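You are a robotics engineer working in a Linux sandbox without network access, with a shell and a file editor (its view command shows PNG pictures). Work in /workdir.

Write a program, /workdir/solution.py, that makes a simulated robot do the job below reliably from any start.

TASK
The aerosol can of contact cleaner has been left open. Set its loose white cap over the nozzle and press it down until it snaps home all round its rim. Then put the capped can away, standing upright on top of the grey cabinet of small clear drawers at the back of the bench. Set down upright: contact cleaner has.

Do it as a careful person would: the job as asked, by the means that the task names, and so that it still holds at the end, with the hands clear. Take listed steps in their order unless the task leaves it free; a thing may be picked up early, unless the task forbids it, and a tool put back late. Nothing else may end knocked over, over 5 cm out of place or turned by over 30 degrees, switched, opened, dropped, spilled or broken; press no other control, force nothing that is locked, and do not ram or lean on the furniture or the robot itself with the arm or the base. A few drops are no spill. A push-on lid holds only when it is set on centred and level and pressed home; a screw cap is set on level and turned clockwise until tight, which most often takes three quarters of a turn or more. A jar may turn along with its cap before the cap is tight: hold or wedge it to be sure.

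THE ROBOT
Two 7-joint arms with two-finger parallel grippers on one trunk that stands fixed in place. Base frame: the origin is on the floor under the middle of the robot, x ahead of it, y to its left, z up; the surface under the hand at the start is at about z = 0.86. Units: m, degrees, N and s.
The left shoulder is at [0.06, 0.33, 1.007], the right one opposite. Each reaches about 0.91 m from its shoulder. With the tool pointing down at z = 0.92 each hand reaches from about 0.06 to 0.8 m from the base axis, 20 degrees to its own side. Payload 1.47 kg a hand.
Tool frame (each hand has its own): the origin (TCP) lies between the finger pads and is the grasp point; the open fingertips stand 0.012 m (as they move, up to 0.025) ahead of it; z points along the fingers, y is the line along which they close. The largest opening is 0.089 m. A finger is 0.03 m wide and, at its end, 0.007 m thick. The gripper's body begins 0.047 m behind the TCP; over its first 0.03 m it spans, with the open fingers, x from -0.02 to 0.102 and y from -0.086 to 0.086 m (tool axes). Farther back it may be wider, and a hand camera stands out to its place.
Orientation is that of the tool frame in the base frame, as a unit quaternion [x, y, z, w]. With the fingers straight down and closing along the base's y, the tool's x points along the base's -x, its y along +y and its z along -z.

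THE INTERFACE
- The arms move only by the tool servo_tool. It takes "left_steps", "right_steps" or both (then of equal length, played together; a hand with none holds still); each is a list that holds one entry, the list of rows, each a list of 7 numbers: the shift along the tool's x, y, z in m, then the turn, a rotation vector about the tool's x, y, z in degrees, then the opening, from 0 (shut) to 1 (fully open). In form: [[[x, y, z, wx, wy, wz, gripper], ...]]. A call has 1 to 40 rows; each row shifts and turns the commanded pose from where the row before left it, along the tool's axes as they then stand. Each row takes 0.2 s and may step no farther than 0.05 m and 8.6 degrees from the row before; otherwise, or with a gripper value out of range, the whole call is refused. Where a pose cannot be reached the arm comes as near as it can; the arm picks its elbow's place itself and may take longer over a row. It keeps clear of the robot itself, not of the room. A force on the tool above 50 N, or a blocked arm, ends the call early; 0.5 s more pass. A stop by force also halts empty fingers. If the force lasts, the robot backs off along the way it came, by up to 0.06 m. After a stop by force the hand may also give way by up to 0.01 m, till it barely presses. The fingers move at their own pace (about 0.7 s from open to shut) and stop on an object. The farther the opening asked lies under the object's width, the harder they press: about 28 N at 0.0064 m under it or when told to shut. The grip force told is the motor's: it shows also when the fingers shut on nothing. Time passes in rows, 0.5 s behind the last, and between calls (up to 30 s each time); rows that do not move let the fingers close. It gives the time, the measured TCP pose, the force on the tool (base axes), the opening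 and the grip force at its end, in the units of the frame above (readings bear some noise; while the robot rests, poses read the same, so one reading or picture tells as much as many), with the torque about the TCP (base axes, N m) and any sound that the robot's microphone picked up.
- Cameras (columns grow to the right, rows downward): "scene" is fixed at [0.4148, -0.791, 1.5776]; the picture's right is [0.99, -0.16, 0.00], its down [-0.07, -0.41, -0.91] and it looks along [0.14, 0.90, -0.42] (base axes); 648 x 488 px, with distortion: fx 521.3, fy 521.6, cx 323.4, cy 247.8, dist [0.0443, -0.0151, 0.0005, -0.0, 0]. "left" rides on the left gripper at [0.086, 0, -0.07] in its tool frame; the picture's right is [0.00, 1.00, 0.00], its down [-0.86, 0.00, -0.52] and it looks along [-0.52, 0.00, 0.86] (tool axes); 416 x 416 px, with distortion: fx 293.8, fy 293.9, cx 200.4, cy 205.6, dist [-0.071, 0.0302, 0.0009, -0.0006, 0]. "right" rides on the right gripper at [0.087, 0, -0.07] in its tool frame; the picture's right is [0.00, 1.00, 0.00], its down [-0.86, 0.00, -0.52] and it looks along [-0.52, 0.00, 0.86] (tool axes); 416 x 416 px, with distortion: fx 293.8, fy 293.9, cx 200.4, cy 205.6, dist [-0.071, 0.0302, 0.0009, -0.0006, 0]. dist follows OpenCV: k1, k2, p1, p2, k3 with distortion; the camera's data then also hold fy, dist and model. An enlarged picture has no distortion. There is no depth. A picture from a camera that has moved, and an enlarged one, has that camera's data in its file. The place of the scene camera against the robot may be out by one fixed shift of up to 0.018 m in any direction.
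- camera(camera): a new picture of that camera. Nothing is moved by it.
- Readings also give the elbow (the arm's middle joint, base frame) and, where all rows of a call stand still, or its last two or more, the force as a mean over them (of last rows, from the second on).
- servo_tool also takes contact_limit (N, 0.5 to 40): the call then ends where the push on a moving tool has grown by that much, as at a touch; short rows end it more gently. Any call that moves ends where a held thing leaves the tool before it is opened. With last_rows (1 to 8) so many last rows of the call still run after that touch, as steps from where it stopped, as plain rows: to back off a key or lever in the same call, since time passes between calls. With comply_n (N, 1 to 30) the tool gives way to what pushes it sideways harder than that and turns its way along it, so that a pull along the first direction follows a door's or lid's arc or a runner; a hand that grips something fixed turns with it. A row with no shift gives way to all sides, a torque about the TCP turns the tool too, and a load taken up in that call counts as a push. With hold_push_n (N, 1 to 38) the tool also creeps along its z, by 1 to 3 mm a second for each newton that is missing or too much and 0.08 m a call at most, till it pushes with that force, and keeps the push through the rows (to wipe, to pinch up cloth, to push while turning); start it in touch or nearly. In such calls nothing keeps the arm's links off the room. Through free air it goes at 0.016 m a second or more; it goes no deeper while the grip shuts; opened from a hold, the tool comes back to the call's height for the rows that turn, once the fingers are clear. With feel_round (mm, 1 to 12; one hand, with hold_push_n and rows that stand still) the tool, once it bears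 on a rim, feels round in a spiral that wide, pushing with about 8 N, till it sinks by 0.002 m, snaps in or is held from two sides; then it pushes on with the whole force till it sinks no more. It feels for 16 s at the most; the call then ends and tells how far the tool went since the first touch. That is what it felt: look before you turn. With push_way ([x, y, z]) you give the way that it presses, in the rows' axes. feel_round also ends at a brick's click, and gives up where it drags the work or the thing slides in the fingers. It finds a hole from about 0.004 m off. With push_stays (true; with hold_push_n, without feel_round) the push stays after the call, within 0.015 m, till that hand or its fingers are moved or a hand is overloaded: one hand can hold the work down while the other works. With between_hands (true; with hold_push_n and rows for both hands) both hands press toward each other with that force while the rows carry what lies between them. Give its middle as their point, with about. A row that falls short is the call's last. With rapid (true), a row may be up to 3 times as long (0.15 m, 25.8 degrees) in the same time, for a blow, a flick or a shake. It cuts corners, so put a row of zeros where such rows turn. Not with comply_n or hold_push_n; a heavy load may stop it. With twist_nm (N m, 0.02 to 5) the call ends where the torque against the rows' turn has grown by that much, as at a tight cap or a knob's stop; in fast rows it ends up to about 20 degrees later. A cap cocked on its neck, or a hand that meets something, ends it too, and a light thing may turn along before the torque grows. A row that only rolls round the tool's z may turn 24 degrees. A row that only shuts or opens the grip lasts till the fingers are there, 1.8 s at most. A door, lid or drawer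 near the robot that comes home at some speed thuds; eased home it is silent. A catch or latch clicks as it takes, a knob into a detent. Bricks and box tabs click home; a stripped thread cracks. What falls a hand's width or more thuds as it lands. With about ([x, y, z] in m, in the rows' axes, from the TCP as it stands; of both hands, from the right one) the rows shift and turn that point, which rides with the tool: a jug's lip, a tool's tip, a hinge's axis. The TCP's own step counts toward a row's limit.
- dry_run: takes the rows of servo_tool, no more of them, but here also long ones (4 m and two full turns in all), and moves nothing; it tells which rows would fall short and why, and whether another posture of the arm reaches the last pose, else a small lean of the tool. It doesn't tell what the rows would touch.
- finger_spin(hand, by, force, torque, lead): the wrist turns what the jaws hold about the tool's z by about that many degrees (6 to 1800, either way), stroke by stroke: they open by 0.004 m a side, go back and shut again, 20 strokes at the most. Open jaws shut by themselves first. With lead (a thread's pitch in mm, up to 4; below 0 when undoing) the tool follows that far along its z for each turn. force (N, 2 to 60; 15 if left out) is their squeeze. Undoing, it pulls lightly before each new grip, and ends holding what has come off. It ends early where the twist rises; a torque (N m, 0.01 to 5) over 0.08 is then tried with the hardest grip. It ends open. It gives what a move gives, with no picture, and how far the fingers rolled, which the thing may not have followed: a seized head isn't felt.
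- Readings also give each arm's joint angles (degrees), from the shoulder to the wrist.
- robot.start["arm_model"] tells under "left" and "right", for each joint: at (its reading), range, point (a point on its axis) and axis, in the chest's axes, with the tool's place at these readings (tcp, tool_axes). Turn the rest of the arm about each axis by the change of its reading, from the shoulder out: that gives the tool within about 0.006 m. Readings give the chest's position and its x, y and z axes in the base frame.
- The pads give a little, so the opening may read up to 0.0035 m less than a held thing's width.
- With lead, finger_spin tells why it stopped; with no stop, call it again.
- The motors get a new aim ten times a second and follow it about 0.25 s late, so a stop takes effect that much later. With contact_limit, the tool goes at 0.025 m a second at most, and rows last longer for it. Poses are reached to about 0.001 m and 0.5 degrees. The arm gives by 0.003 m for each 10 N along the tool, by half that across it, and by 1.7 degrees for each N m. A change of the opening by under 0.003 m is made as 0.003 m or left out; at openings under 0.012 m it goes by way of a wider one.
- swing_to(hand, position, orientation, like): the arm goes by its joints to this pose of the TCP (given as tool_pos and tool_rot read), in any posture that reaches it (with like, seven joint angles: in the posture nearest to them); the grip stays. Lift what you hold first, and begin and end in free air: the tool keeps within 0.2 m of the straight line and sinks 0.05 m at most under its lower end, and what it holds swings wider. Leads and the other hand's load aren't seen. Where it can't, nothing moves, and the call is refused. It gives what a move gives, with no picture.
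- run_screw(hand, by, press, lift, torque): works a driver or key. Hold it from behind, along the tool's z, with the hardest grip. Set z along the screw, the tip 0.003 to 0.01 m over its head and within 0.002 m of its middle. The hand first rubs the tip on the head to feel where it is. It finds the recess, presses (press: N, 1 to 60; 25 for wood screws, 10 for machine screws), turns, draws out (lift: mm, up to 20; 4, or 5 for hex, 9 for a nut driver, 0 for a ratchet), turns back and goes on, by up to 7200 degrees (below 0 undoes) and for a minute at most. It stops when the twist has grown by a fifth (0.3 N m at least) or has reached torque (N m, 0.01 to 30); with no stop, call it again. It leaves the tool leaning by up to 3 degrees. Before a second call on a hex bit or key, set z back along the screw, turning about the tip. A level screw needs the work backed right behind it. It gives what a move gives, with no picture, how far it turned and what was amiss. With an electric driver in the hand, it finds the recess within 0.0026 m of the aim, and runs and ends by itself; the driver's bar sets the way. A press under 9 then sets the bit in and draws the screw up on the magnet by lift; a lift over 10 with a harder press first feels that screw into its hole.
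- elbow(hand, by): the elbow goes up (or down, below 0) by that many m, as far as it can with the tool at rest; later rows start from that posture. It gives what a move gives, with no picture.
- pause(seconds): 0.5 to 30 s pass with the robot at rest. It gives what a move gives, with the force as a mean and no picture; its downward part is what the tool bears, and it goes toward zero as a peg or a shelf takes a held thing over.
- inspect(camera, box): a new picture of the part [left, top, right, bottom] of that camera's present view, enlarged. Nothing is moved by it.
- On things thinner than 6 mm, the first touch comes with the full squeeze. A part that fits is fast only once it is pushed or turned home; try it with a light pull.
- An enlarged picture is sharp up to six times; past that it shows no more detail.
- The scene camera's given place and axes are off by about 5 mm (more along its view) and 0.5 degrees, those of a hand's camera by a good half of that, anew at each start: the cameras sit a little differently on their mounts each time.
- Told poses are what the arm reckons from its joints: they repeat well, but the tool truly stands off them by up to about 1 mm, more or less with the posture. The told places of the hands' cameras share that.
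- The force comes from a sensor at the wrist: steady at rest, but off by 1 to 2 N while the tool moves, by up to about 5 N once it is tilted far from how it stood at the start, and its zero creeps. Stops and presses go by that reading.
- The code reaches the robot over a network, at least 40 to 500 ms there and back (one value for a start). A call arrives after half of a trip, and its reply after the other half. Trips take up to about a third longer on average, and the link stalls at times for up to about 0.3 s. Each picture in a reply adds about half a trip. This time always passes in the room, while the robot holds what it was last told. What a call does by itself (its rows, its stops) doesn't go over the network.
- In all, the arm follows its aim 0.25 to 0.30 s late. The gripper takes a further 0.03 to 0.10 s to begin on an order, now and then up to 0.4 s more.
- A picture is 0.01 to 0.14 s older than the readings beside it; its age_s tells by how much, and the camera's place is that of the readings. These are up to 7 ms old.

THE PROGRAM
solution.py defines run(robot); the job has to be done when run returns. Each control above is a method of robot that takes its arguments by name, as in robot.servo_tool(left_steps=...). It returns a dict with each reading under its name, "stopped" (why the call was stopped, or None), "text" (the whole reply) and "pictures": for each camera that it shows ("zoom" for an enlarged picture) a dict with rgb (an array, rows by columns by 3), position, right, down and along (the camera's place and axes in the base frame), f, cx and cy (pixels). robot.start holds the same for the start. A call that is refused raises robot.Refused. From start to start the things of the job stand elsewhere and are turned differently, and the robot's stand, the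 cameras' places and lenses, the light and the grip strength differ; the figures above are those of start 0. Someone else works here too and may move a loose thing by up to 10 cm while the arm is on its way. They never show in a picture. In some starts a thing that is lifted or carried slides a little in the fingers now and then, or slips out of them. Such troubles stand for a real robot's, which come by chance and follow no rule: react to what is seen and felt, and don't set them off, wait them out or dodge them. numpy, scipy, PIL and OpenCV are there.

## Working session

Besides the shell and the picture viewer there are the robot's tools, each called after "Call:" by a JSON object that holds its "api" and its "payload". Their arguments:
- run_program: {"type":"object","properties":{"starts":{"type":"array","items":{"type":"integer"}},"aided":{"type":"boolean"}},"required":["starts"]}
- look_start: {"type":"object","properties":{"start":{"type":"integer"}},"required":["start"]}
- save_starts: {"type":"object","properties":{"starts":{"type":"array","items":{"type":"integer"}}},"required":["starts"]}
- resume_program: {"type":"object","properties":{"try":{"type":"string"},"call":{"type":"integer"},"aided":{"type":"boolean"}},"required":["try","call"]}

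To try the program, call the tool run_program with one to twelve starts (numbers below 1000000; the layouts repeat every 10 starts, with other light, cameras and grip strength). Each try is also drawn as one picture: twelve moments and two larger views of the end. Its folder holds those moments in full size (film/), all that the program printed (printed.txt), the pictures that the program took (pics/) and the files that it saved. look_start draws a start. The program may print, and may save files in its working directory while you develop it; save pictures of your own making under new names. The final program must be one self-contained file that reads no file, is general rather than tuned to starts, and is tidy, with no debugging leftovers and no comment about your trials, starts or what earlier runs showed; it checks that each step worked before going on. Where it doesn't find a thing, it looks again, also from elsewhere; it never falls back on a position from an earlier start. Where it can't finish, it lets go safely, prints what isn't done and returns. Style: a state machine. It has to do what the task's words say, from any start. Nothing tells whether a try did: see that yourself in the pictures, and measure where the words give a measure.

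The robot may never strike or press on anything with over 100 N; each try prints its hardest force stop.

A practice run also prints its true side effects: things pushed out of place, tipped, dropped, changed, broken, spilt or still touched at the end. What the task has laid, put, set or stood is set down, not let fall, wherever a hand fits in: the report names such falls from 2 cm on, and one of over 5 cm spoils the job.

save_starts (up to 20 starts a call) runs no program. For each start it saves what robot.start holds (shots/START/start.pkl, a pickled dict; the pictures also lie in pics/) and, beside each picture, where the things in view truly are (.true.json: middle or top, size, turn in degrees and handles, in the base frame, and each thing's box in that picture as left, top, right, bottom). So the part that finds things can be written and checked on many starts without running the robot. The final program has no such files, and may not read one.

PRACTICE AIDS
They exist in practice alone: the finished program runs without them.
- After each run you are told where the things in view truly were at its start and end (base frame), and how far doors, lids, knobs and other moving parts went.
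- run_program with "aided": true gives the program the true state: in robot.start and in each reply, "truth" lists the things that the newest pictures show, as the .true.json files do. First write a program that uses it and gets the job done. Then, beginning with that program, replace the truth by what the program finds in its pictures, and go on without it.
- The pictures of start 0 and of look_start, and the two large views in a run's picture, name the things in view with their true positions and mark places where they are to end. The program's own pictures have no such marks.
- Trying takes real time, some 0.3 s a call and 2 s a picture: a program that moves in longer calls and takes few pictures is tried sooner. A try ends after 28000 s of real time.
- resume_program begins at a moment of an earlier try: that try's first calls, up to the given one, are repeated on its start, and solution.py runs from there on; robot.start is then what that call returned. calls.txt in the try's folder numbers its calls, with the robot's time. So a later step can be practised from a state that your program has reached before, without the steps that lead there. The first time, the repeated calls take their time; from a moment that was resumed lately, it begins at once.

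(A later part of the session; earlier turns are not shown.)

View /workdir/view/m0.png

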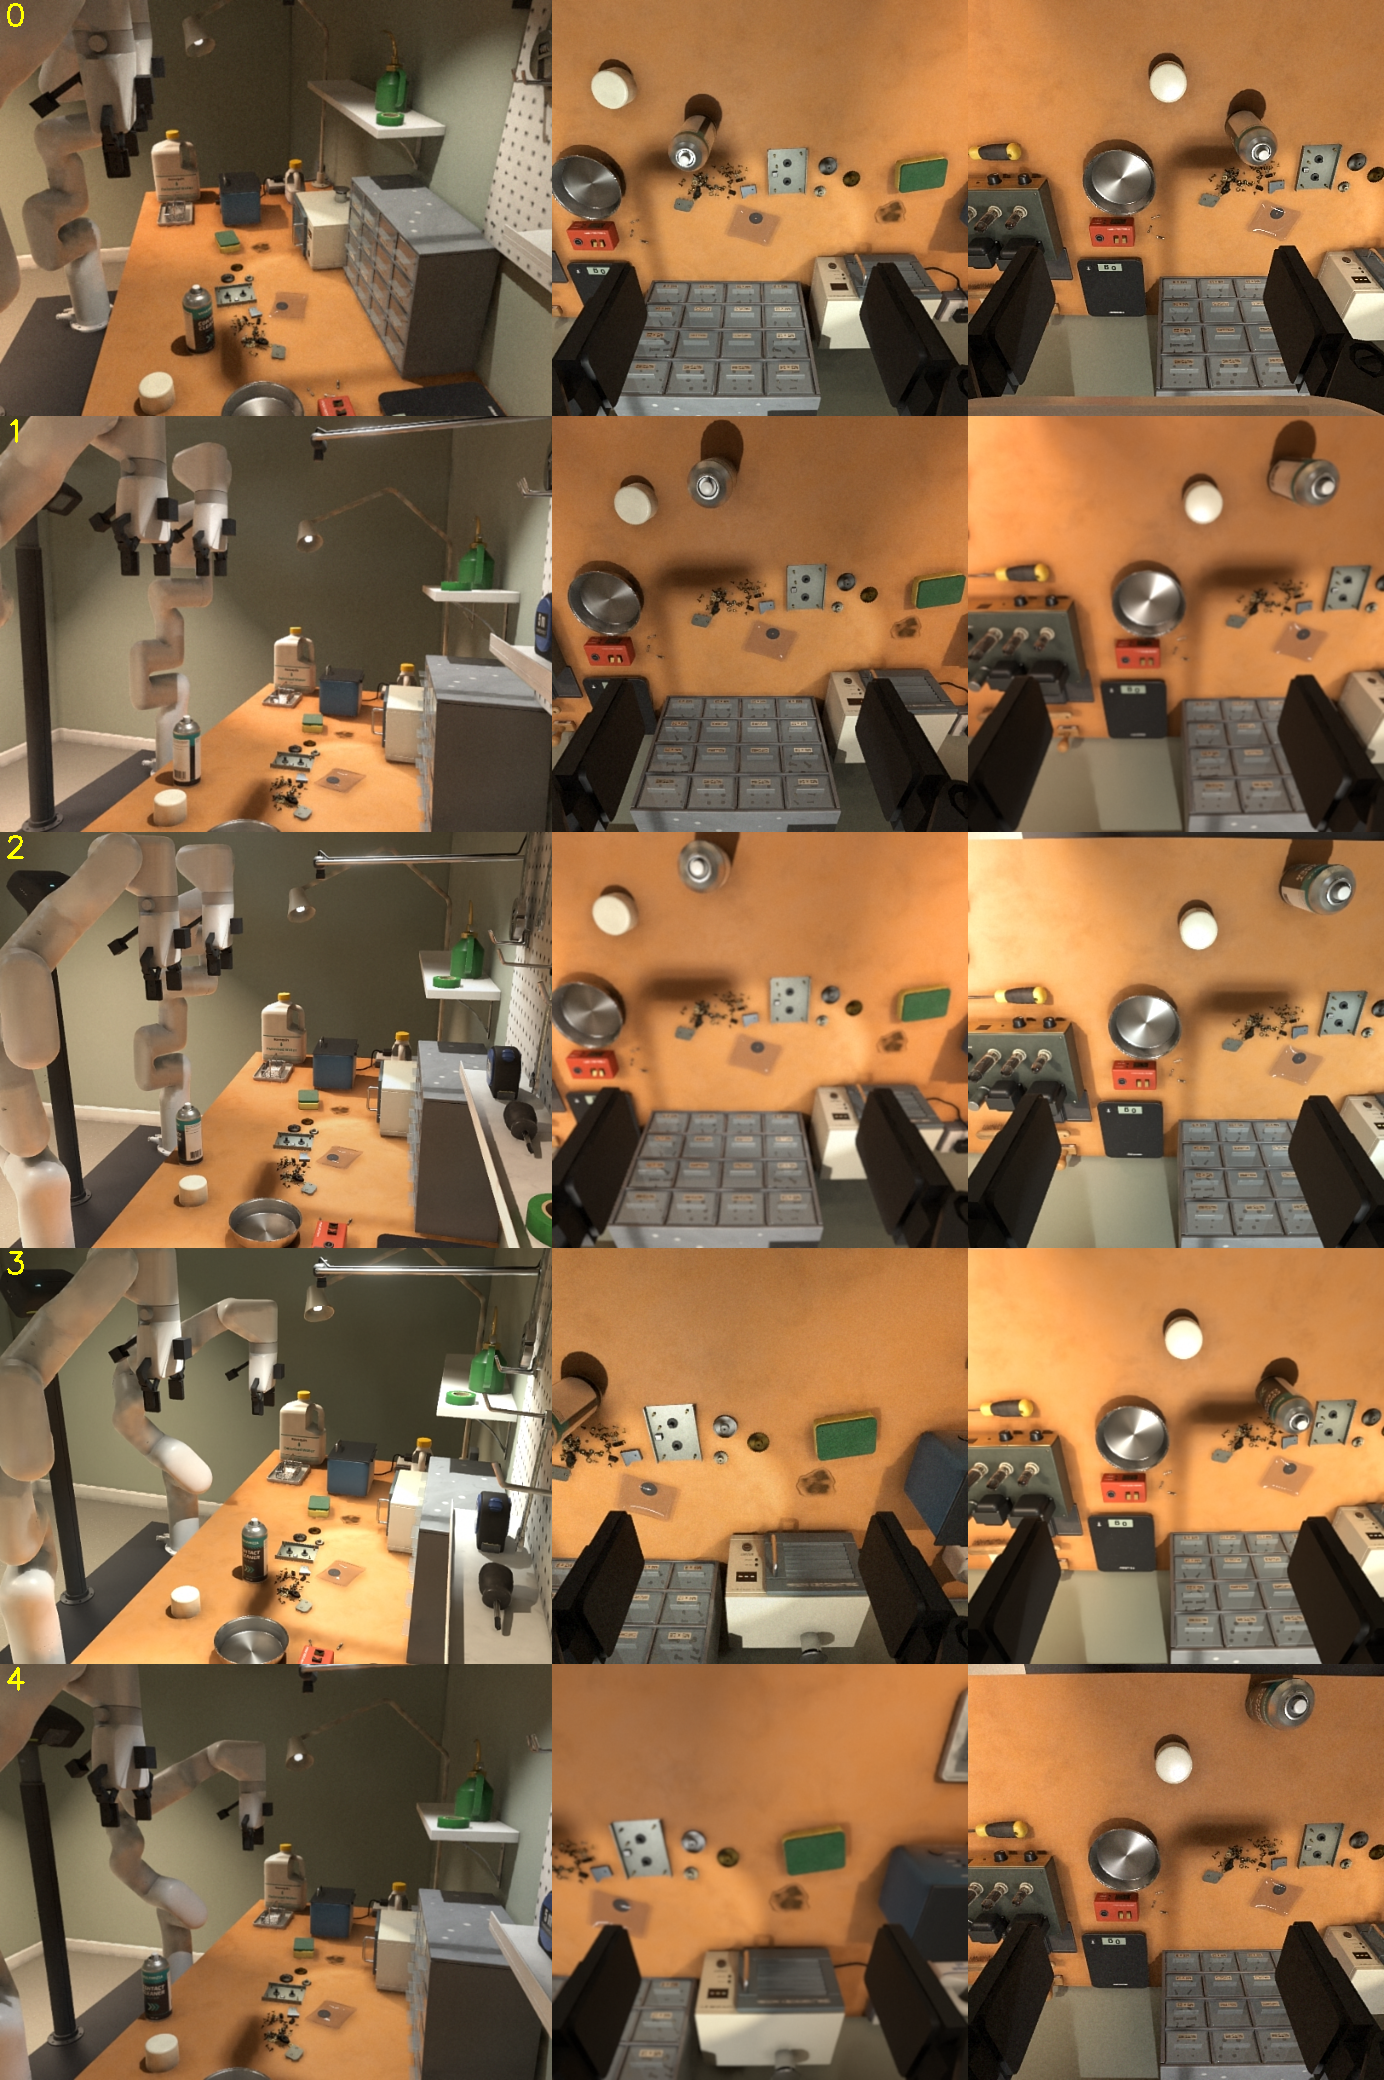

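View /workdir/view/m1.png

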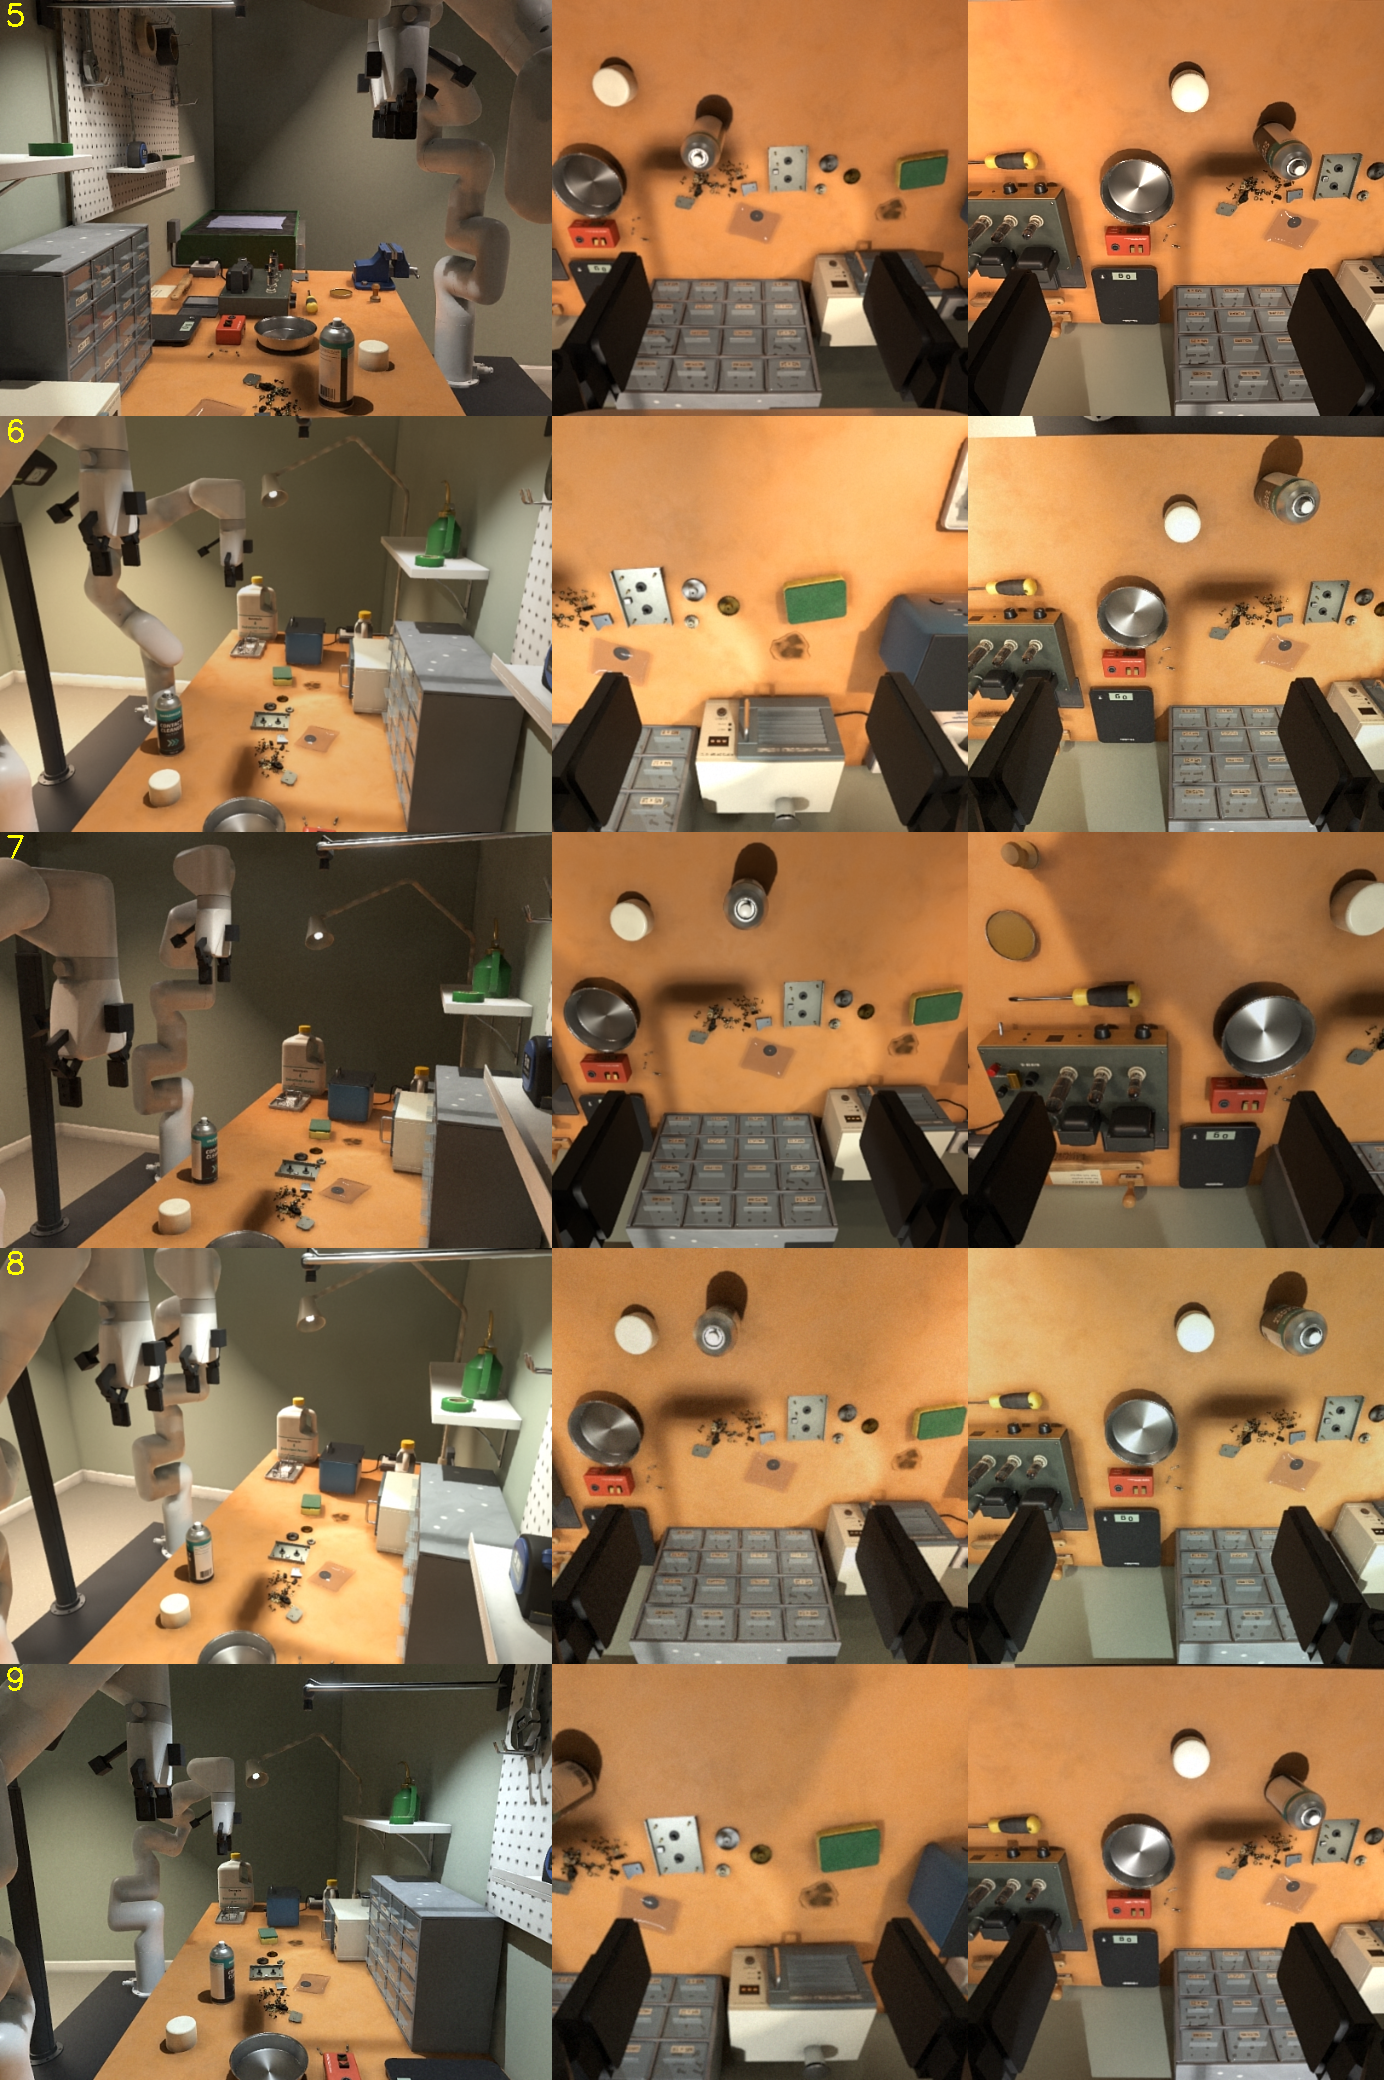

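```bash
cd /workdir; cat > dev/kin.py <<'EOF'
import numpy as np, pickle
from scipy.spatial.transform import Rotation as Rot
class Arm:
    def __init__(s, start, hand):
        m=start['arm_model'][hand]
        s.at=np.array(m['at']); s.rng=np.array(m['range']); s.pt=np.array(m['point'])+start['chest position']; s.ax=np.array(m['axis'])
        s.ax/=np.linalg.norm(s.ax,axis=1)[:,None]
        s.tcp=np.array(m['tcp'])+start['chest position']; s.R=Rot.from_matrix(np.array(m['tool_axes']).T).as_matrix()
    def fk(s,q):
        R=np.eye(3); t=np.zeros(3); P=[];A=[]
        Rs=Rot.from_rotvec(s.ax*np.radians(q-s.at)[:,None]).as_matrix()
        for i in range(7):
            P.append(R@s.pt[i]+t); A.append(R@s.ax[i])
            t=t+R@(s.pt[i]-Rs[i]@s.pt[i]); R=R@Rs[i]
        return R@s.tcp+t, R@s.R, np.array(P), np.array(A)
    def ik(s,p,R,q0,it=60):
        q=np.array(q0,float)
        for _ in range(it):
            t,M,P,A=s.fk(q)
            e=np.r_[p-t,0.3*Rot.from_matrix(R@M.T).as_rotvec()]
            if np.linalg.norm(e)<2e-4: return q
            J=np.vstack([np.cross(A,t-P).T,0.3*A.T])
            dq=J.T@np.linalg.solve(J@J.T+1e-4*np.eye(6),e)
            dq*=min(1,0.4/np.abs(dq).max())
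            q=np.clip(q+np.degrees(dq),s.rng[:,0]+3,s.rng[:,1]-3)
        return None
def side(yaw,tilt):
    y,t=np.radians(yaw),np.radians(tilt)
    z=np.array([np.cos(y)*np.cos(t),np.sin(y)*np.cos(t),-np.sin(t)])
    x=np.array([np.cos(y)*np.sin(t),np.sin(y)*np.sin(t),np.cos(t)])
    return np.c_[x,np.cross(z,x),z]
EOF
cat > dev/k1.py <<'EOF'
from kin import *
np.set_printoptions(precision=3,suppress=True,linewidth=150)
s=pickle.load(open('../shots/0/start.pkl','rb'))
L=Arm(s,'left'); R=Arm(s,'right')
print(L.fk(np.zeros(7))[:3]); print(R.fk(np.zeros(7))[:3]); print(L.fk(np.zeros(7))[3],R.fk(np.zeros(7))[3])
s3=pickle.load(open('../shots/3/start.pkl','rb'))
print(s3['left_joint angles'], L.fk(np.array(s3['left_joint angles']))[0], s3['left_tool_pos'])
rng=np.random.default_rng(0)
for tgt in [(0.864,0.005),(0.84,0.065),(0.84,0.105),(0.864,0.105)]:
  for tilt in [0,15,30,40]:
    ok=[]
    for yaw in [-40,-30,-20,-10,0]:
        q=L.ik(np.array([*tgt,1.16+0.085+0.02]),side(yaw,tilt),[20,40,0,120,0,0,0])
        ok.append(None if q is None else np.round(q).astype(int).tolist())
    print(tgt,tilt,ok)
EOF
cd dev; python3 k1.py
```

```text
(array([-0.041,  0.33 ,  1.889]), array([[-1., -0.,  0.],
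       [ 0., -1.,  0.],
       [ 0.,  0.,  1.]]), array([[ 0.06 ,  0.33 ,  1.007],
       [ 0.06 ,  0.33 ,  1.007],
       [ 0.06 ,  0.33 ,  1.3  ],
       [ 0.112,  0.33 ,  1.3  ],
       [ 0.035,  0.33 ,  1.643],
       [ 0.035,  0.33 ,  1.643],
       [-0.041,  0.33 ,  1.739]]))
(array([-0.041, -0.33 ,  1.889]), array([[-1., -0., -0.],
       [ 0., -1., -0.],
       [-0., -0.,  1.]]), array([[ 0.06 , -0.33 ,  1.007],
       [ 0.06 , -0.33 ,  1.007],
       [ 0.06 , -0.33 ,  1.3  ],
       [ 0.112, -0.33 ,  1.3  ],
       [ 0.035, -0.33 ,  1.643],
       [ 0.035, -0.33 ,  1.643],
       [-0.041, -0.33 ,  1.74 ]]))
[[ 0.  0. -1.]
 [ 0.  1.  0.]
 [-0.  0. -1.]
 [-0.  1.  0.]
 [-0.  0. -1.]
 [ 0.  1. -0.]
 [-0. -0. -1.]] [[ 0.  0.  1.]
 [ 0.  1.  0.]
 [-0. -0.  1.]
 [ 0.  1. -0.]
 [-0.  0.  1.]
 [ 0.  1. -0.]
 [-0. -0.  1.]]
[-59.3, -39.8, 28.1, 99.2, 19.6, 115.7, 151.8] [0.327 0.331 1.23 ] [0.3271, 0.3308, 1.2297]
(0.864, 0.005) 0 [None, [12, 61, 34, 31, -13, 2, -17], [25, 59, -9, 32, 3, -1, 4], [35, 64, -50, 29, 19, 6, 25], None]
(0.864, 0.005) 15 [None, None, None, None, None]
(0.864, 0.005) 30 [None, None, None, None, None]
(0.864, 0.005) 40 [None, None, None, None, None]
(0.84, 0.065) 0 [[-18, 60, 74, 60, -30, 2, -26], [-8, 47, 44, 64, -20, -10, -11], [15, 39, 6, 65, -1, -15, -3], [41, 44, -36, 64, 16, -12, 9], [54, 57, -68, 61, 28, -1, 22]]
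(0.84, 0.065) 15 [[-6, 46, 46, 51, 2, 22, -34], [1, 40, 29, 57, 0, 13, -20], [16, 37, 4, 58, -1, 10, -2], [34, 39, -25, 57, 2, 12, 14], [43, 45, -43, 53, -2, 19, 31]]
(0.84, 0.065) 30 [None, None, None, None, None]
(0.84, 0.065) 40 [None, None, None, None, None]
(0.84, 0.105) 0 [[-25, 62, 80, 65, -32, 4, -28], [-17, 47, 53, 68, -26, -9, -11], [3, 37, 21, 71, 1, -16, -13], [34, 38, -27, 70, 7, -15, 10], [52, 51, -60, 68, 27, -7, 15]]
(0.84, 0.105) 15 [[-14, 45, 53, 56, 2, 22, -38], [-7, 38, 36, 62, 3, 12, -25], [6, 34, 15, 64, -5, 8, -4], [32, 35, -24, 64, 9, 9, 4], [42, 39, -41, 61, -2, 14, 28]]
(0.84, 0.105) 30 [None, [7, 50, 22, 26, -2, 48, -17], [13, 42, 6, 38, 0, 40, -5], [22, 43, -12, 37, 2, 41, 7], None]
(0.84, 0.105) 40 [None, None, None, None, None]
(0.864, 0.105) 0 [[-18, 65, 80, 53, -29, 9, -35], [-13, 54, 55, 57, -25, -4, -17], [5, 44, 19, 60, -5, -12, -8], [29, 44, -24, 60, 6, -11, 10], [45, 55, -59, 57, 25, -3, 20]]
(0.864, 0.105) 15 [[-5, 53, 47, 36, 0, 30, -38], [-2, 45, 33, 48, 1, 18, -25], [9, 41, 12, 52, -1, 13, -7], [25, 42, -17, 51, 4, 13, 8], [34, 46, -37, 47, 1, 19, 26]]
(0.864, 0.105) 30 [None, None, None, None, None]
(0.864, 0.105) 40 [None, None, None, None, None]
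```

```bash
cd /workdir/dev; cat > k2.py <<'EOF'
from kin import *
np.set_printoptions(precision=2,suppress=True,linewidth=170)
s=pickle.load(open('../shots/0/start.pkl','rb'))
rng=np.random.default_rng(0)
for hand,yaws in [('left',[-30,-60,-90,-120]),('right',[30,60,90,120])]:
  A=Arm(s,hand)
  for tgt in [(0.19,-0.016),(0.257,0.133),(0.39,0.06)]:
    for yaw in yaws:
        sols=[]
        for k in range(40):
            q0=rng.uniform(A.rng[:,0],A.rng[:,1])*0.8
            q=A.ik(np.array([*tgt,0.86+0.09]),side(yaw,15),q0)
            if q is None: continue
            t,M,P,_=A.fk(q)
            sols.append((min(P[3,2],P[4,2]+0.1),q,P))
        sols.sort(key=lambda a:-a[0])
        print(hand,tgt,yaw,len(sols))
        for c,q,P in sols[:3]: print('    ',np.round(q).astype(int),'elb',P[3],'wr',P[4])
EOF
python3 k2.py
```

```text
left (0.19, -0.016) -30 15
     [-70  25 172 167 -96  70 141] elb [0.09 0.4  1.3 ] wr [0.02 0.14 1.07]
     [-61  25 164 167 -98  74 140] elb [0.11 0.39 1.29] wr [0.02 0.14 1.07]
     [ -40   31  143  167 -101   84  139] elb [0.17 0.38 1.28] wr [0.02 0.14 1.07]
left (0.19, -0.016) -60 4
     [ 100  -49  -36  178 -150   41  134] elb [0.12 0.51 1.23] wr [0.13 0.21 1.06]
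     [ 29 -72  81 171 170  21 -98] elb [-0.21  0.42  1.11] wr [0.01 0.15 1.02]
     [  39 -109  120  177  151   37  -29] elb [-0.18  0.46  0.88] wr [0.03 0.19 0.95]
left (0.19, -0.016) -90 14
     [  77  -40  -24  173  127   32 -156] elb [0.05 0.48 1.26] wr [0.16 0.2  1.08]
     [-108   39  162  173  126   34 -153] elb [0.03 0.47 1.27] wr [0.16 0.2  1.08]
     [  47  -39    9  176  126   47 -141] elb [-0.05  0.43  1.27] wr [0.14 0.21 1.07]
left (0.19, -0.016) -120 23
     [ -10  -20   41  159   88   89 -144] elb [0.   0.28 1.3 ] wr [0.26 0.2  1.07]
     [ 169   20 -138  159   88   89 -144] elb [0.   0.28 1.3 ] wr [0.26 0.2  1.07]
     [ -32  -32   61  159   94  103 -143] elb [-0.03  0.22  1.27] wr [0.26 0.2  1.07]
left (0.257, 0.133) -30 2
     [ 37 -74  84 178 172  -9 -86] elb [-0.19  0.46  1.09] wr [0.01 0.19 1.01]
     [  36  -79   70  178 -172   -9 -117] elb [-0.2   0.46  1.08] wr [0.02 0.19 1.05]
left (0.257, 0.133) -60 2
     [  53  -74  -84  178 -172   -9   86] elb [-0.07  0.58  1.09] wr [0.2  0.38 1.01]
     [-126   79  110  178  172   -9  117] elb [-0.07  0.59  1.08] wr [0.2  0.37 1.05]
left (0.257, 0.133) -90 20
     [ -60  -54   47  174   85  122 -145] elb [-0.01  0.12  1.21] wr [0.21 0.36 1.07]
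     [ -51  -47   39  174   82  113 -144] elb [-0.03  0.16  1.24] wr [0.21 0.36 1.07]
     [ 140   42 -152  175   79  104 -143] elb [-0.05  0.21  1.26] wr [0.21 0.36 1.07]
left (0.257, 0.133) -120 14
     [  90   55 -102  147   68  141 -172] elb [0.11 0.1  1.19] wr [0.36 0.33 1.09]
     [ 102   27 -109  150   63  117 -161] elb [0.08 0.2  1.28] wr [0.35 0.34 1.08]
     [ -49  -12   45  151   58  103 -153] elb [0.07 0.29 1.3 ] wr [0.34 0.34 1.08]
left (0.39, 0.06) -30 14
     [  31  -25   15  163 -159   34  172] elb [-0.01  0.36  1.29] wr [0.21 0.18 1.09]
     [  88  -37  -51  167 -153   47  136] elb [0.1  0.48 1.26] wr [0.22 0.22 1.07]
     [ -81   51  114  169 -154   54  121] elb [0.14 0.53 1.21] wr [0.22 0.23 1.05]
left (0.39, 0.06) -60 23
     [ 88 -41 -63 158 143  21 172] elb [0.1  0.51 1.24] wr [0.29 0.25 1.09]
     [ 88 -41 -63 158 143  21 172] elb [0.1  0.51 1.24] wr [0.29 0.25 1.09]
     [ 88 -41 -63 158 143  21 172] elb [0.1  0.51 1.24] wr [0.29 0.25 1.09]
left (0.39, 0.06) -90 23
     [ -22   -6   31  150   90   75 -143] elb [0.08 0.31 1.3 ] wr [0.34 0.28 1.07]
     [ -45   -9   53  150   92   79 -143] elb [0.08 0.29 1.3 ] wr [0.34 0.28 1.07]
     [ 129   11 -121  150   92   81 -142] elb [0.08 0.28 1.3 ] wr [0.34 0.28 1.07]
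left (0.39, 0.06) -120 21
     [  65   28  -64  123   76  113 -149] elb [0.17 0.21 1.25] wr [0.47 0.27 1.08]
     [-121  -24  123  124   74  109 -148] elb [0.17 0.23 1.26] wr [0.47 0.27 1.08]
     [   5   14    3  125   63   92 -142] elb [0.18 0.32 1.28] wr [0.46 0.28 1.07]
right (0.19, -0.016) 30 20
     [-68  34 172 173 -94  73 138] elb [ 0.11 -0.44  1.28] wr [ 0.02 -0.17  1.07]
     [-68  34 172 173 -94  73 138] elb [ 0.11 -0.44  1.28] wr [ 0.02 -0.17  1.07]
     [128 -36 -23 173 -97  82 137] elb [ 0.16 -0.42  1.27] wr [ 0.02 -0.17  1.07]
right (0.19, -0.016) 60 0
right (0.19, -0.016) 90 10
     [ 99 -65 -56 171 135   4 172] elb [ 0.14 -0.57  1.16] wr [ 0.2  -0.23  1.09]
     [ 99 -65 -56 171 135   4 172] elb [ 0.14 -0.57  1.16] wr [ 0.2  -0.23  1.09]
     [ 99 -65 -56 171 135   4 172] elb [ 0.14 -0.57  1.16] wr [ 0.2  -0.23  1.09]
right (0.19, -0.016) 120 17
     [ -35  -34   57  161   88  107 -146] elb [-0.03 -0.21  1.27] wr [ 0.26 -0.23  1.07]
     [ -51  -56   69  161   97  131 -145] elb [-0.05 -0.12  1.19] wr [ 0.26 -0.23  1.07]
     [ -12  -23   37  161   83   93 -145] elb [-0.01 -0.28  1.29] wr [ 0.26 -0.23  1.07]
right (0.257, 0.133) 30 23
     [170  51 -96 140 -99  11 160] elb [-0.15 -0.24  1.19] wr [0.08 0.   1.08]
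     [  -2  -13   85  143 -106   46  148] elb [-0.   -0.28  1.29] wr [ 0.09 -0.01  1.08]
     [-143    2 -132  144 -110   56  145] elb [ 0.06 -0.28  1.3 ] wr [ 0.09 -0.02  1.07]
right (0.257, 0.133) 60 14
     [  -9  -68   89  149  167   35 -101] elb [-0.2  -0.23  1.12] wr [ 0.07 -0.03  1.03]
     [  6  67  83 152  21 -88 -66] elb [ 0.33 -0.25  1.11] wr [ 0.07 -0.05  0.98]
     [  6  62  81 152  21 -87 -61] elb [ 0.32 -0.25  1.14] wr [ 0.08 -0.05  0.98]
right (0.257, 0.133) 90 21
     [141 -38 -83 142 141  21 172] elb [ 0.23 -0.4   1.24] wr [ 0.27 -0.09  1.09]
     [141 -38 -83 142 141  21 172] elb [ 0.23 -0.4   1.24] wr [ 0.27 -0.09  1.09]
     [-109    6  165  148  132   45 -153] elb [ 0.08 -0.32  1.3 ] wr [ 0.22 -0.09  1.08]
right (0.257, 0.133) 120 20
     [  43    7    0  134   90   71 -140] elb [ 0.13 -0.27  1.29] wr [ 0.33 -0.08  1.07]
     [   9    9   35  134   88   66 -140] elb [ 0.14 -0.29  1.29] wr [ 0.33 -0.08  1.07]
     [ 172  -12 -127  135   86   62 -140] elb [ 0.16 -0.3   1.29] wr [ 0.33 -0.09  1.07]
right (0.39, 0.06) 30 20
     [ -25  -32   83  143 -147   24 -172] elb [-0.05 -0.22  1.26] wr [ 0.2  -0.04  1.09]
     [ -26  -35   83  142 -149   23 -168] elb [-0.06 -0.21  1.25] wr [ 0.19 -0.04  1.09]
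     [  -5  -11   63  146 -139   37  164] elb [ 0.03 -0.28  1.3 ] wr [ 0.21 -0.07  1.08]
right (0.39, 0.06) 60 12
     [117 -19 -72 146 164  32 172] elb [ 0.14 -0.38  1.29] wr [ 0.29 -0.13  1.09]
     [-36 -74  87 155 159  68 -98] elb [-0.14 -0.12  1.09] wr [ 0.21 -0.11  1.02]
     [-73 -69  98 148 -22 -92  67] elb [ 0.03 -0.05  1.1 ] wr [ 0.33 -0.19  0.99]
right (0.39, 0.06) 90 20
     [ -53   26   89  140   97   36 -148] elb [ 0.18 -0.4   1.27] wr [ 0.35 -0.16  1.08]
     [ -68  -11   97  142  109   69 -140] elb [ 0.09 -0.25  1.29] wr [ 0.34 -0.16  1.07]
     [ 115   45  -93  144  124   98 -128] elb [ 0.02 -0.12  1.22] wr [ 0.33 -0.17  1.06]
right (0.39, 0.06) 120 20
     [  74   32  -59  118   90  106 -140] elb [ 0.15 -0.17  1.24] wr [ 0.46 -0.16  1.07]
     [  24   19   -1  119   75   84 -138] elb [ 0.19 -0.27  1.27] wr [ 0.46 -0.16  1.07]
     [  -3   21   29  119   69   75 -135] elb [ 0.21 -0.31  1.26] wr [ 0.46 -0.16  1.07]
```

```bash
cd /workdir/dev; cat > lib0.py <<'EOF'
import numpy as np, pickle, cv2
from scipy.spatial.transform import Rotation as Rot
np.set_printoptions(precision=4,suppress=True,linewidth=160)
def down(yaw=0.0):
    return Rot.from_euler('z',yaw,degrees=True).as_matrix()@np.diag([-1.,1,-1])
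def side(yaw,tilt):
    y,t=np.radians(yaw),np.radians(tilt)
    z=np.array([np.cos(y)*np.cos(t),np.sin(y)*np.cos(t),-np.sin(t)])
    x=np.array([np.cos(y)*np.sin(t),np.sin(y)*np.sin(t),np.cos(t)])
    return np.c_[x,np.cross(z,x),z]
class B:
    def __init__(s,robot):
        s.r=robot; s.last=robot.start; s.state=dict(robot.start); s.grip={'left':1.0,'right':1.0}; s.n=0; s.truth={}; s.note(robot.start)
    def note(s,rep):
        s.state.update(rep); s.last=rep
        for t in (rep.get('truth') or []):
            if isinstance(t,dict): s.truth[t['name']]=t
        return rep
    def pose(s,h):
        return np.array(s.state[h+'_tool_pos']),Rot.from_quat(s.state[h+'_tool_rot']).as_matrix()
    def rows(s,h,way,step=0.04,turn=8.0,grip=None):
        p,R=s.pose(h); out=[]; g=s.grip[h] if grip is None else grip
        for p1,R1 in way:
            p1=np.array(p1,float); R1=R if R1 is None else R1
            w=Rot.from_matrix(R.T@R1).as_rotvec()
            n=int(max(1,np.ceil(np.linalg.norm(p1-p)/step),np.ceil(np.degrees(np.linalg.norm(w))/turn)))
            d=(p1-p)/n; dR=Rot.from_rotvec(w/n).as_matrix()
            for i in range(n):
                out.append([*map(float,R.T@d),*map(float,np.degrees(w/n)),float(g)]); R=R@dR
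            p=p1
        return out
    def servo(s,h,rows,**k):
        for i in range(0,len(rows),40):
            rep=s.note(s.r.servo_tool(**{h+'_steps':[rows[i:i+40]]},**k))
            if rep['stopped']: break
        s.grip[h]=rows[-1][6]
        s.show(h); return rep
    def go(s,h,p,R=None,step=0.04,turn=8.0,grip=None,**k):
        return s.servo(h,s.rows(h,[(p,R)],step,turn,grip),**k)
    def setgrip(s,h,g,n=1):
        return s.servo(h,[[0,0,0,0,0,0,g]]*n)
    def show(s,h):
        r=s.state
        p,R=s.pose(h)
        print(f"t={r['time']:.1f} {h} p={p} z={R[:,2].round(3)} F={r[h+'_ft_force']} T={r[h+'_wrist_torque']} w={r[h+'_width']} g={r[h+'_grip_force']} q={np.round(r[h+'_joint angles']).astype(int)} stop={s.last['stopped']}", {k:v for k,v in s.last.items() if 'sound' in k}, list(s.last.get('pictures',{})))
    def pic(s,c,name=None):
        rep=s.note(s.r.camera(camera=c)); s.keep(rep['pictures'][c],name or c); return rep['pictures'][c]
    def keep(s,p,name):
        s.n+=1
        pickle.dump({'pic':p,'state':{k:v for k,v in s.state.items() if k not in('pictures','arm_model')}},open(f'p{s.n:02d}_{name}.pkl','wb'))
EOF
cat > e1.py <<'EOF'
def run(robot):
    b=B(robot)
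    print(robot.start['truth'])
    can=np.array(b.truth['contact cleaner can']['centre'])
    cap=np.array([0.29,-0.12,0.883])
    rep=b.go('right',[cap[0],cap[1],1.06],down(0))
    print(rep['text']); print(rep.keys())
    b.pic('right','cap'); print(b.truth.get('lid'))
    rep=b.go('right',[cap[0],cap[1],0.95],down(0))
    b.pic('right','cap'); print(b.truth.get('lid'))
    rep=b.go('right',[cap[0],cap[1],1.1],down(0))
    rep=b.go('left',[can[0],can[1],1.15],down(0))
    b.pic('left','can')
    rep=b.go('left',[can[0],can[1],1.07],down(0))
    b.pic('left','can')
    rep=b.go('left',[0.35,0.2,1.25],down(0))
    b.go('right',[0.3,-0.3,1.25],down(0))
    R=side(-90,15)
    p=np.array([can[0],can[1],0.97])-0.12*R[:,2]
    rep=b.note(robot.swing_to(hand='left',position=list(p+[0,0,0.12]),orientation=list(Rot.from_matrix(R).as_quat()),like=[0,0,0,150,90,75,-143]))
    print(rep['text']); b.show('left')
    b.go('left',p,R)
    b.pic('left','side'); b.pic('scene')
    b.go('left',p+[0,0,0.25],R)
    way=[([0.5,0.12,1.3],side(-60,15)),([0.65,0.12,1.33],side(-30,15))]
    rep=robot.dry_run(left_steps=[b.rows('left',way+[([0.84,0.08,1.28],side(-25,15))])]); print(rep['text']); print(rep.keys())
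    for p,R in way:
        b.go('left',p,R); b.pic('left','cab')
    b.pic('scene')
    print(b.truth)
EOF
cat lib0.py e1.py > ../solution.py
```

```text
(no output)
```

Call:
{"api": "run_program", "payload": {"starts": [0], "aided": true}}

```text
start 0: the program ran to its end; ended at 31 s after 22 calls; force stops 0; side effects: none; picture: runs/002_start0/film.png
truly, at the start (base frame, m): contact cleaner can middle [0.374, 0.024, 0.941], turned 51.0 degrees; small parts cabinet top top [0.864, 0.055, 1.16], turned -90.0 degrees
truly, at the end (base frame, m): contact cleaner can middle [0.374, 0.024, 0.941], turned 51.0 degrees; small parts cabinet top top [0.864, 0.055, 1.16], turned -90.0 degrees; insulating tape middle [0.836, 0.166, 1.329], turned -71.0 degrees; new M4 nut middle [0.816, 0.122, 1.092], turned -75.0 degrees; top second small parts cabinet drawer middle [0.859, 0.104, 1.108], slid to 0.0 (shut 0.0, open 0.125); oil can middle [0.893, 0.332, 1.413], turned -92.0 degrees; top left small parts cabinet drawer middle [0.859, 0.201, 1.108], slid to 0.0 (shut 0.0, open 0.125); top third small parts cabinet drawer middle [0.859, 0.007, 1.108], slid to 0.0 (shut 0.0, open 0.125); second second small parts cabinet drawer middle [0.859, 0.104, 1.035], slid to 0.0 (shut 0.0, open 0.125); second left small parts cabinet drawer middle [0.859, 0.201, 1.035], slid to 0.0 (shut 0.0, open 0.125); top right small parts cabinet drawer middle [0.859, -0.09, 1.108], slid to 0.0 (shut 0.0, open 0.125); second third small parts cabinet drawer middle [0.859, 0.007, 1.035], slid to 0.0 (shut 0.0, open 0.125); new M5 x 21 screw middle [0.814, -0.075, 1.022], turned -136.0 degrees; input valve middle [0.535, -0.43, 0.954], turned -90.0 degrees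; lid middle [0.29, -0.12, 0.883], turned -90.0 degrees; input selector middle [0.475, -0.42, 0.891], turned to -55.0 degrees (shut -55.0, open 55.0)
truly, parts that move: joint yoke turns from -40 (shut) to 40 (open) degrees: 2.2 at the start, 2.2 to 2.2 on the way, 2.2 at the end; input selector turns from -55 (shut) to 55 (open) degrees: -55 at the start, -55 to -55 on the way, -55 at the end; test key slides from 0 (shut) to 2 (open) mm: -0 at the start, -0 to -0 on the way, -0 at the end; top second small parts cabinet drawer slides from 0 (shut) to 125 (open) mm: 0 at the start, 0 to 0 on the way, 0 at the end; top left small parts cabinet drawer slides from 0 (shut) to 125 (open) mm: 0 at the start, 0 to 0 on the way, 0 at the end; top third small parts cabinet drawer slides from 0 (shut) to 125 (open) mm: 0 at the start, 0 to 0 on the way, 0 at the end; second second small parts cabinet drawer slides from 0 (shut) to 125 (open) mm: 0 at the start, 0 to 0 on the way, 0 at the end; second left small parts cabinet drawer slides from 0 (shut) to 125 (open) mm: 0 at the start, 0 to 0 on the way, 0 at the end
5, 0.96], 'size': [0.021, 0.021, 0.073], 'yaw': -90.0, 'tilt': 0, 'foot_top_z': [0.924, 0.997]}, 'top third small parts cabinet drawer': {'name': 'top third small parts cabinet drawer', 'centre': [0.859, 0.007, 1.108], 'handles': [[0.776, 0.007, 1.123]], 'moves': 'slides', 'axis': [-1.0, 0.0, 0.0], 'now': 0.0, 'shut_open': [0.0, 0.125]}, 'oil can': {'name': 'oil can', 'centre': [0.893, 0.332, 1.413], 'size': [0.186, 0.078, 0.186], 'yaw': -92.0, 'tilt': 0, 'foot_top_z': [1.32, 1.506], 'handles': [[0.889, 0.241, 1.38]]}, 'output valve': {'name': 'output valve', 'centre': [0.535, -0.54, 0.969], 'size': [0.025, 0.025, 0.091], 'yaw': -90.0, 'tilt': 0, 'foot_top_z': [0.924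, 1.015]}, 'second second small parts cabinet drawer': {'name': 'second second small parts cabinet drawer', 'centre': [0.859, 0.104, 1.035], 'handles': [[0.776, 0.104, 1.05]], 'moves': 'slides', 'axis': [-1.0, 0.0, 0.0], 'now': 0.0, 'shut_open': [0.0, 0.125]}, 'second left small parts cabinet drawer': {'name': 'second left small parts cabinet drawer', 'centre': [0.859, 0.201, 1.035], 'handles': [[0.776, 0.201, 1.05]], 'moves': 'slides', 'axis': [-1.0, 0.0, 0.0], 'now': 0.0, 'shut_open': [0.0, 0.125]}, 'top right small parts cabinet drawer': {'name': 'top right small parts cabinet drawer', 'centre': [0.859, -0.09, 1.108], 'handles': [[0.776, -0.09, 1.123]], 'moves': 'slides', 'axis': [-1.0, 0.0, 0.0], 'now': 0.0, 'shut_open': [0.0, 0.125]}, 'second third small parts cabinet drawer': {'name': 'second third small parts cabinet drawer', 'centre': [0.859, 0.007, 1.035], 'handles': [[0.776, 0.007, 1.05]], 'moves': 'slides', 'axis': [-1.0, 0.0, 0.0], 'now': 0.0, 'shut_open': [0.0, 0.125]}, 'new M5 x 21 screw': {'name': 'new M5 x 21 screw', 'centre': [0.814, -0.075, 1.022], 'size': [0.025, 0.009, 0.009], 'yaw': -136.0, 'tilt': 0, 'foot_top_z': [1.018, 1.026]}, 'new M4 nut': {'name': 'new M4 nut', 'centre': [0.816, 0.122, 1.092], 'size': [0.008, 0.007, 0.003], 'yaw': -75.0, 'tilt': 0, 'foot_top_z': [1.091, 1.094]}, 'second right small parts cabinet drawer': {'name': 'second right small parts cabinet drawer', 'centre': [0.859, -0.09, 1.035], 'handles': [[0.776, -0.09, 1.05]], 'moves': 'slides', 'axis': [-1.0, 0.0, 0.0], 'now': 0.0, 'shut_open': [0.0, 0.125]}, 'third second small parts cabinet drawer': {'name': 'third second small parts cabinet drawer', 'centre': [0.859, 0.104, 0.962], 'handles': [[0.776, 0.104, 0.977]], 'moves': 'slides', 'axis': [-1.0, 0.0, 0.0], 'now': 0.0, 'shut_open':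 [0.0, 0.125]}}
```

```bash
cd /workdir/runs/002_start0; ls . pics film; cut -c1-330 printed.txt | head -90
```

```text
.:
calls.txt
film
film.png
p01_cap.pkl
p02_cap.pkl
p03_can.pkl
p04_can.pkl
p05_side.pkl
p06_scene.pkl
p07_cab.pkl
p08_cab.pkl
p09_scene.pkl
pics
printed.txt
solution.py

film:
00_0s.png
01_5s.png
02_5s.png
03_12s.png
04_17s.png
05_17s.png
06_22s.png
07_22s.png
08_27s.png
09_31s.png
10_31s.png
11_31s.png

pics:
000_left.json
000_left.png
000_right.json
000_right.png
000_scene.json
000_scene.png
002_right.json
002_right.png
004_right.json
004_right.png
008_left.json
008_left.png
011_left.json
011_left.png
017_left.json
017_left.png
018_scene.json
018_scene.png
023_left.json
023_left.png
025_left.json
025_left.png
026_scene.json
026_scene.png
[{'name': 'contact cleaner can', 'centre': [0.374, 0.024, 0.941], 'size': [0.066, 0.066, 0.162], 'yaw': 51.0, 'tilt': 0, 'foot_top_z': [0.86, 1.021]}, {'name': 'small parts cabinet top', 'top': [0.864, 0.055, 1.16], 'size': [0.388, 0.148], 'yaw': -90.0}]
t=2.5 right p=[ 0.2897 -0.1198  1.0608] z=[-0.002 -0.002 -1.   ] F=[-0.1, -0.1, 0.4] T=[0.01, -0.02, 0.0] w=0.089 g=0.1 q=[  40  -33    2  131    1   82 -138] stop=None {} []
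time: 2.5
left_tool_pos: [0.2936, 0.1271, 1.3602]
left_tool_rot: [0.0, 1.0, 0.0, 0.0]
left_ft_force: [-0.1, 0.1, 0.2]
left_wrist_torque: [-0.01, -0.01, 0.0]
left_width: 0.089
left_grip_force: 0.0
left_joint angles: [32.8, 3.2, 9.2, 37.5, -0.8, 139.3, -138.6]
left_elbow: [0.113, 0.286, 1.2971]
right_tool_pos: [0.2897, -0.1198, 1.0608]
right_tool_rot: [0.0, 1.0, -0.001, -0.001]
right_ft_force: [-0.1, -0.1, 0.4]
right_wrist_torque: [0.01, -0.02, 0.0]
right_width: 0.089
right_grip_force: 0.1
right_joint angles: [40.2, -32.8, 1.7, 131.3, 0.9, 81.6, -138.5]
right_elbow: [-0.0281, -0.403, 1.282]
right joints allow a turn about the tool's z of: [360.0, -120.0]
chest position: [-0.0002, 0.0001, 1.007]
chest axes: [[1.0, 0.0, 0.0001], [0.0, 1.0, 0.0], [-0.0001, 0.0, 1.0]]
dict_keys(['stopped', 'text', 'time', 'left_tool_pos', 'left_tool_rot', 'left_ft_force', 'left_wrist_torque', 'left_width', 'left_grip_force', 'left_joint angles', 'left_elbow', 'right_tool_pos', 'right_tool_rot', 'right_ft_force', 'right_wrist_torque', 'right_width', 'right_grip_force', 'right_joint angles', 'right_elbow', "rig
{'name': 'lid', 'centre': [0.29, -0.12, 0.883], 'size': [0.066, 0.066, 0.046], 'yaw': -90.0, 'tilt': 0, 'foot_top_z': [0.86, 0.905]}
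t=4.7 right p=[ 0.2909 -0.1194  0.9498] z=[-0.002 -0.002 -1.   ] F=[-0.4, 0.3, 0.3] T=[-0.04, -0.05, 0.01] w=0.089 g=0.0 q=[  41  -30    2  148    1   62 -138] stop=None {} []
{'name': 'lid', 'centre': [0.29, -0.12, 0.883], 'size': [0.066, 0.066, 0.046], 'yaw': -90.0, 'tilt': 0, 'foot_top_z': [0.86, 0.905]}
t=7.1 right p=[ 0.2891 -0.1214  1.0992] z=[ 0.006  0.004 -1.   ] F=[-0.4, 0.4, -0.3] T=[-0.06, -0.07, -0.01] w=0.089 g=0.0 q=[  41  -32    1  125    0   87 -138] stop=None {} []
t=9.5 left p=[0.3743 0.024  1.1501] z=[-0.002  0.002 -1.   ] F=[-0.2, 0.0, 0.2] T=[-0.01, -0.03, 0.0] w=0.089 g=0.0 q=[  33   -6   11   93    1   93 -137] stop=None {} []
t=11.7 left p=[0.3742 0.0239 1.0705] z=[ 0.002 -0.    -1.   ] F=[-0.1, 0.2, -0.2] T=[-0.02, 0.0, 0.01] w=0.089 g=0.0 q=[  33   -8   11  109    2   79 -137] stop=None {} []
t=14.7 left p=[0.3492 0.2006 1.2482] z=[ 0.    -0.004 -1.   ] F=[0.0, 0.2, -0.4] T=[-0.03, -0.02, 0.01] w=0.089 g=0.1 q=[  27  -20   -2   89   -1  111 -155] stop=None {} []
t=16.9 right p=[ 0.2997 -0.2992  1.2498] z=[ 0.004  0.004 -1.   ] F=[-0.2, 0.2, 0.0] T=[-0.01, -0.04, -0.01] w=0.089 g=0.0 q=[  37  -35  -14   98   -9  116 -159] stop=None {} []
time: 19.5
left_tool_pos: [0.3741, 0.1404, 1.1214]
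left_tool_rot: [-0.56, 0.563, -0.43, -0.43]
left_ft_force: [-0.2, 0.1, 1.5]
left_wrist_torque: [0.23, -0.02, -0.05]
left_width: 0.089
left_grip_force: 0.1
left_joint angles: [-9.8, -28.7, 0.5, 143.1, 72.5, 92.2, -116.2]
left_elbow: [-0.033, 0.314, 1.2888]
right_tool_pos: [0.2994, -0.2995, 1.2499]
right_tool_rot: [0.0, 1.0, 0.002, 0.002]
right_ft_force: [-0.2, 0.2, -0.1]
right_wrist_torque: [-0.04, -0.02, 0.0]
right_width: 0.089
right_grip_force: 0.1
right_joint angles: [36.8, -34.7, -14.2, 97.5, -8.8, 115.8, -158.9]
right_elbow: [-0.032, -0.4149, 1.277]
chest position: [-0.0001, 0.0001, 1.007]
chest axes: [[1.0, 0.0, 0.0001], [0.0, 1.0, 0.0], [-0.0001, 0.0, 1.0]]
t=19.5 left p=[0.3741 0.1404 1.1214] z=[-0.003 -0.965 -0.261] F=[-0.2, 0.1, 1.5] T=[0.23, -0.02, -0.05] w=0.089 g=0.1 q=[ -10  -29    0  143   72   92 -116] stop=None {} []
t=21.3 left p=[0.3733 0.139  1.0001] z=[ 0.004 -0.967 -0.254] F=[0.3, -0.2, 0.7] T=[0.18, 0.02, -0.11] w=0.089 g=0.0 q=[  -8  -17    1  152   75   85 -135] stop=None {} []
t=24.9 left p=[0.3749 0.1395 1.2517] z=[-0.002 -0.966 -0.26 ] F=[0.9, 0.1, 0.6] T=[0.14, 0.04, -0.19] w=0.089 g=0.1 q=[ -8 -31  -2 127  73  98 -98] stop=None {} []
every row is in reach
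dict_keys(['stopped', 'text', 'every row is in reach', 'truth', 'pictures'])
t=27.4 left p=[0.4996 0.12   1.2996] z=[ 0.483 -0.836 -0.261] F=[0.5, 0.0, 0.4] T=[0.15, 0.07, -0.13] w=0.089 g=0.0 q=[-14 -29  15 120  81  62 -84] stop=None {} []
t=29.9 left p=[0.6504 0.12   1.33  ] z=[ 0.836 -0.481 -0.264] F=[1.4, -0.1, 0.3] T=[0.11, 0.1, -0.12] w=0.089 g=0.0 q=[-23  -8  40 101  56  17 -53] stop=None {} []
{'contact cleaner can': {'name': 'contact cleaner can', 'centre': [0.374, 0.024, 0.941], 'size': [0.066, 0.066, 0.162], 'yaw': 51.0, 'tilt': 0, 'foot_top_z': [0.86, 1.021]}, 'small parts cabinet top': {'name': 'small parts cabinet top', 'top': [0.864, 0.055, 1.16], 'size': [0.388, 0.148], 'yaw': -90.0}, 'lid': {'name': 'lid', 'c
```

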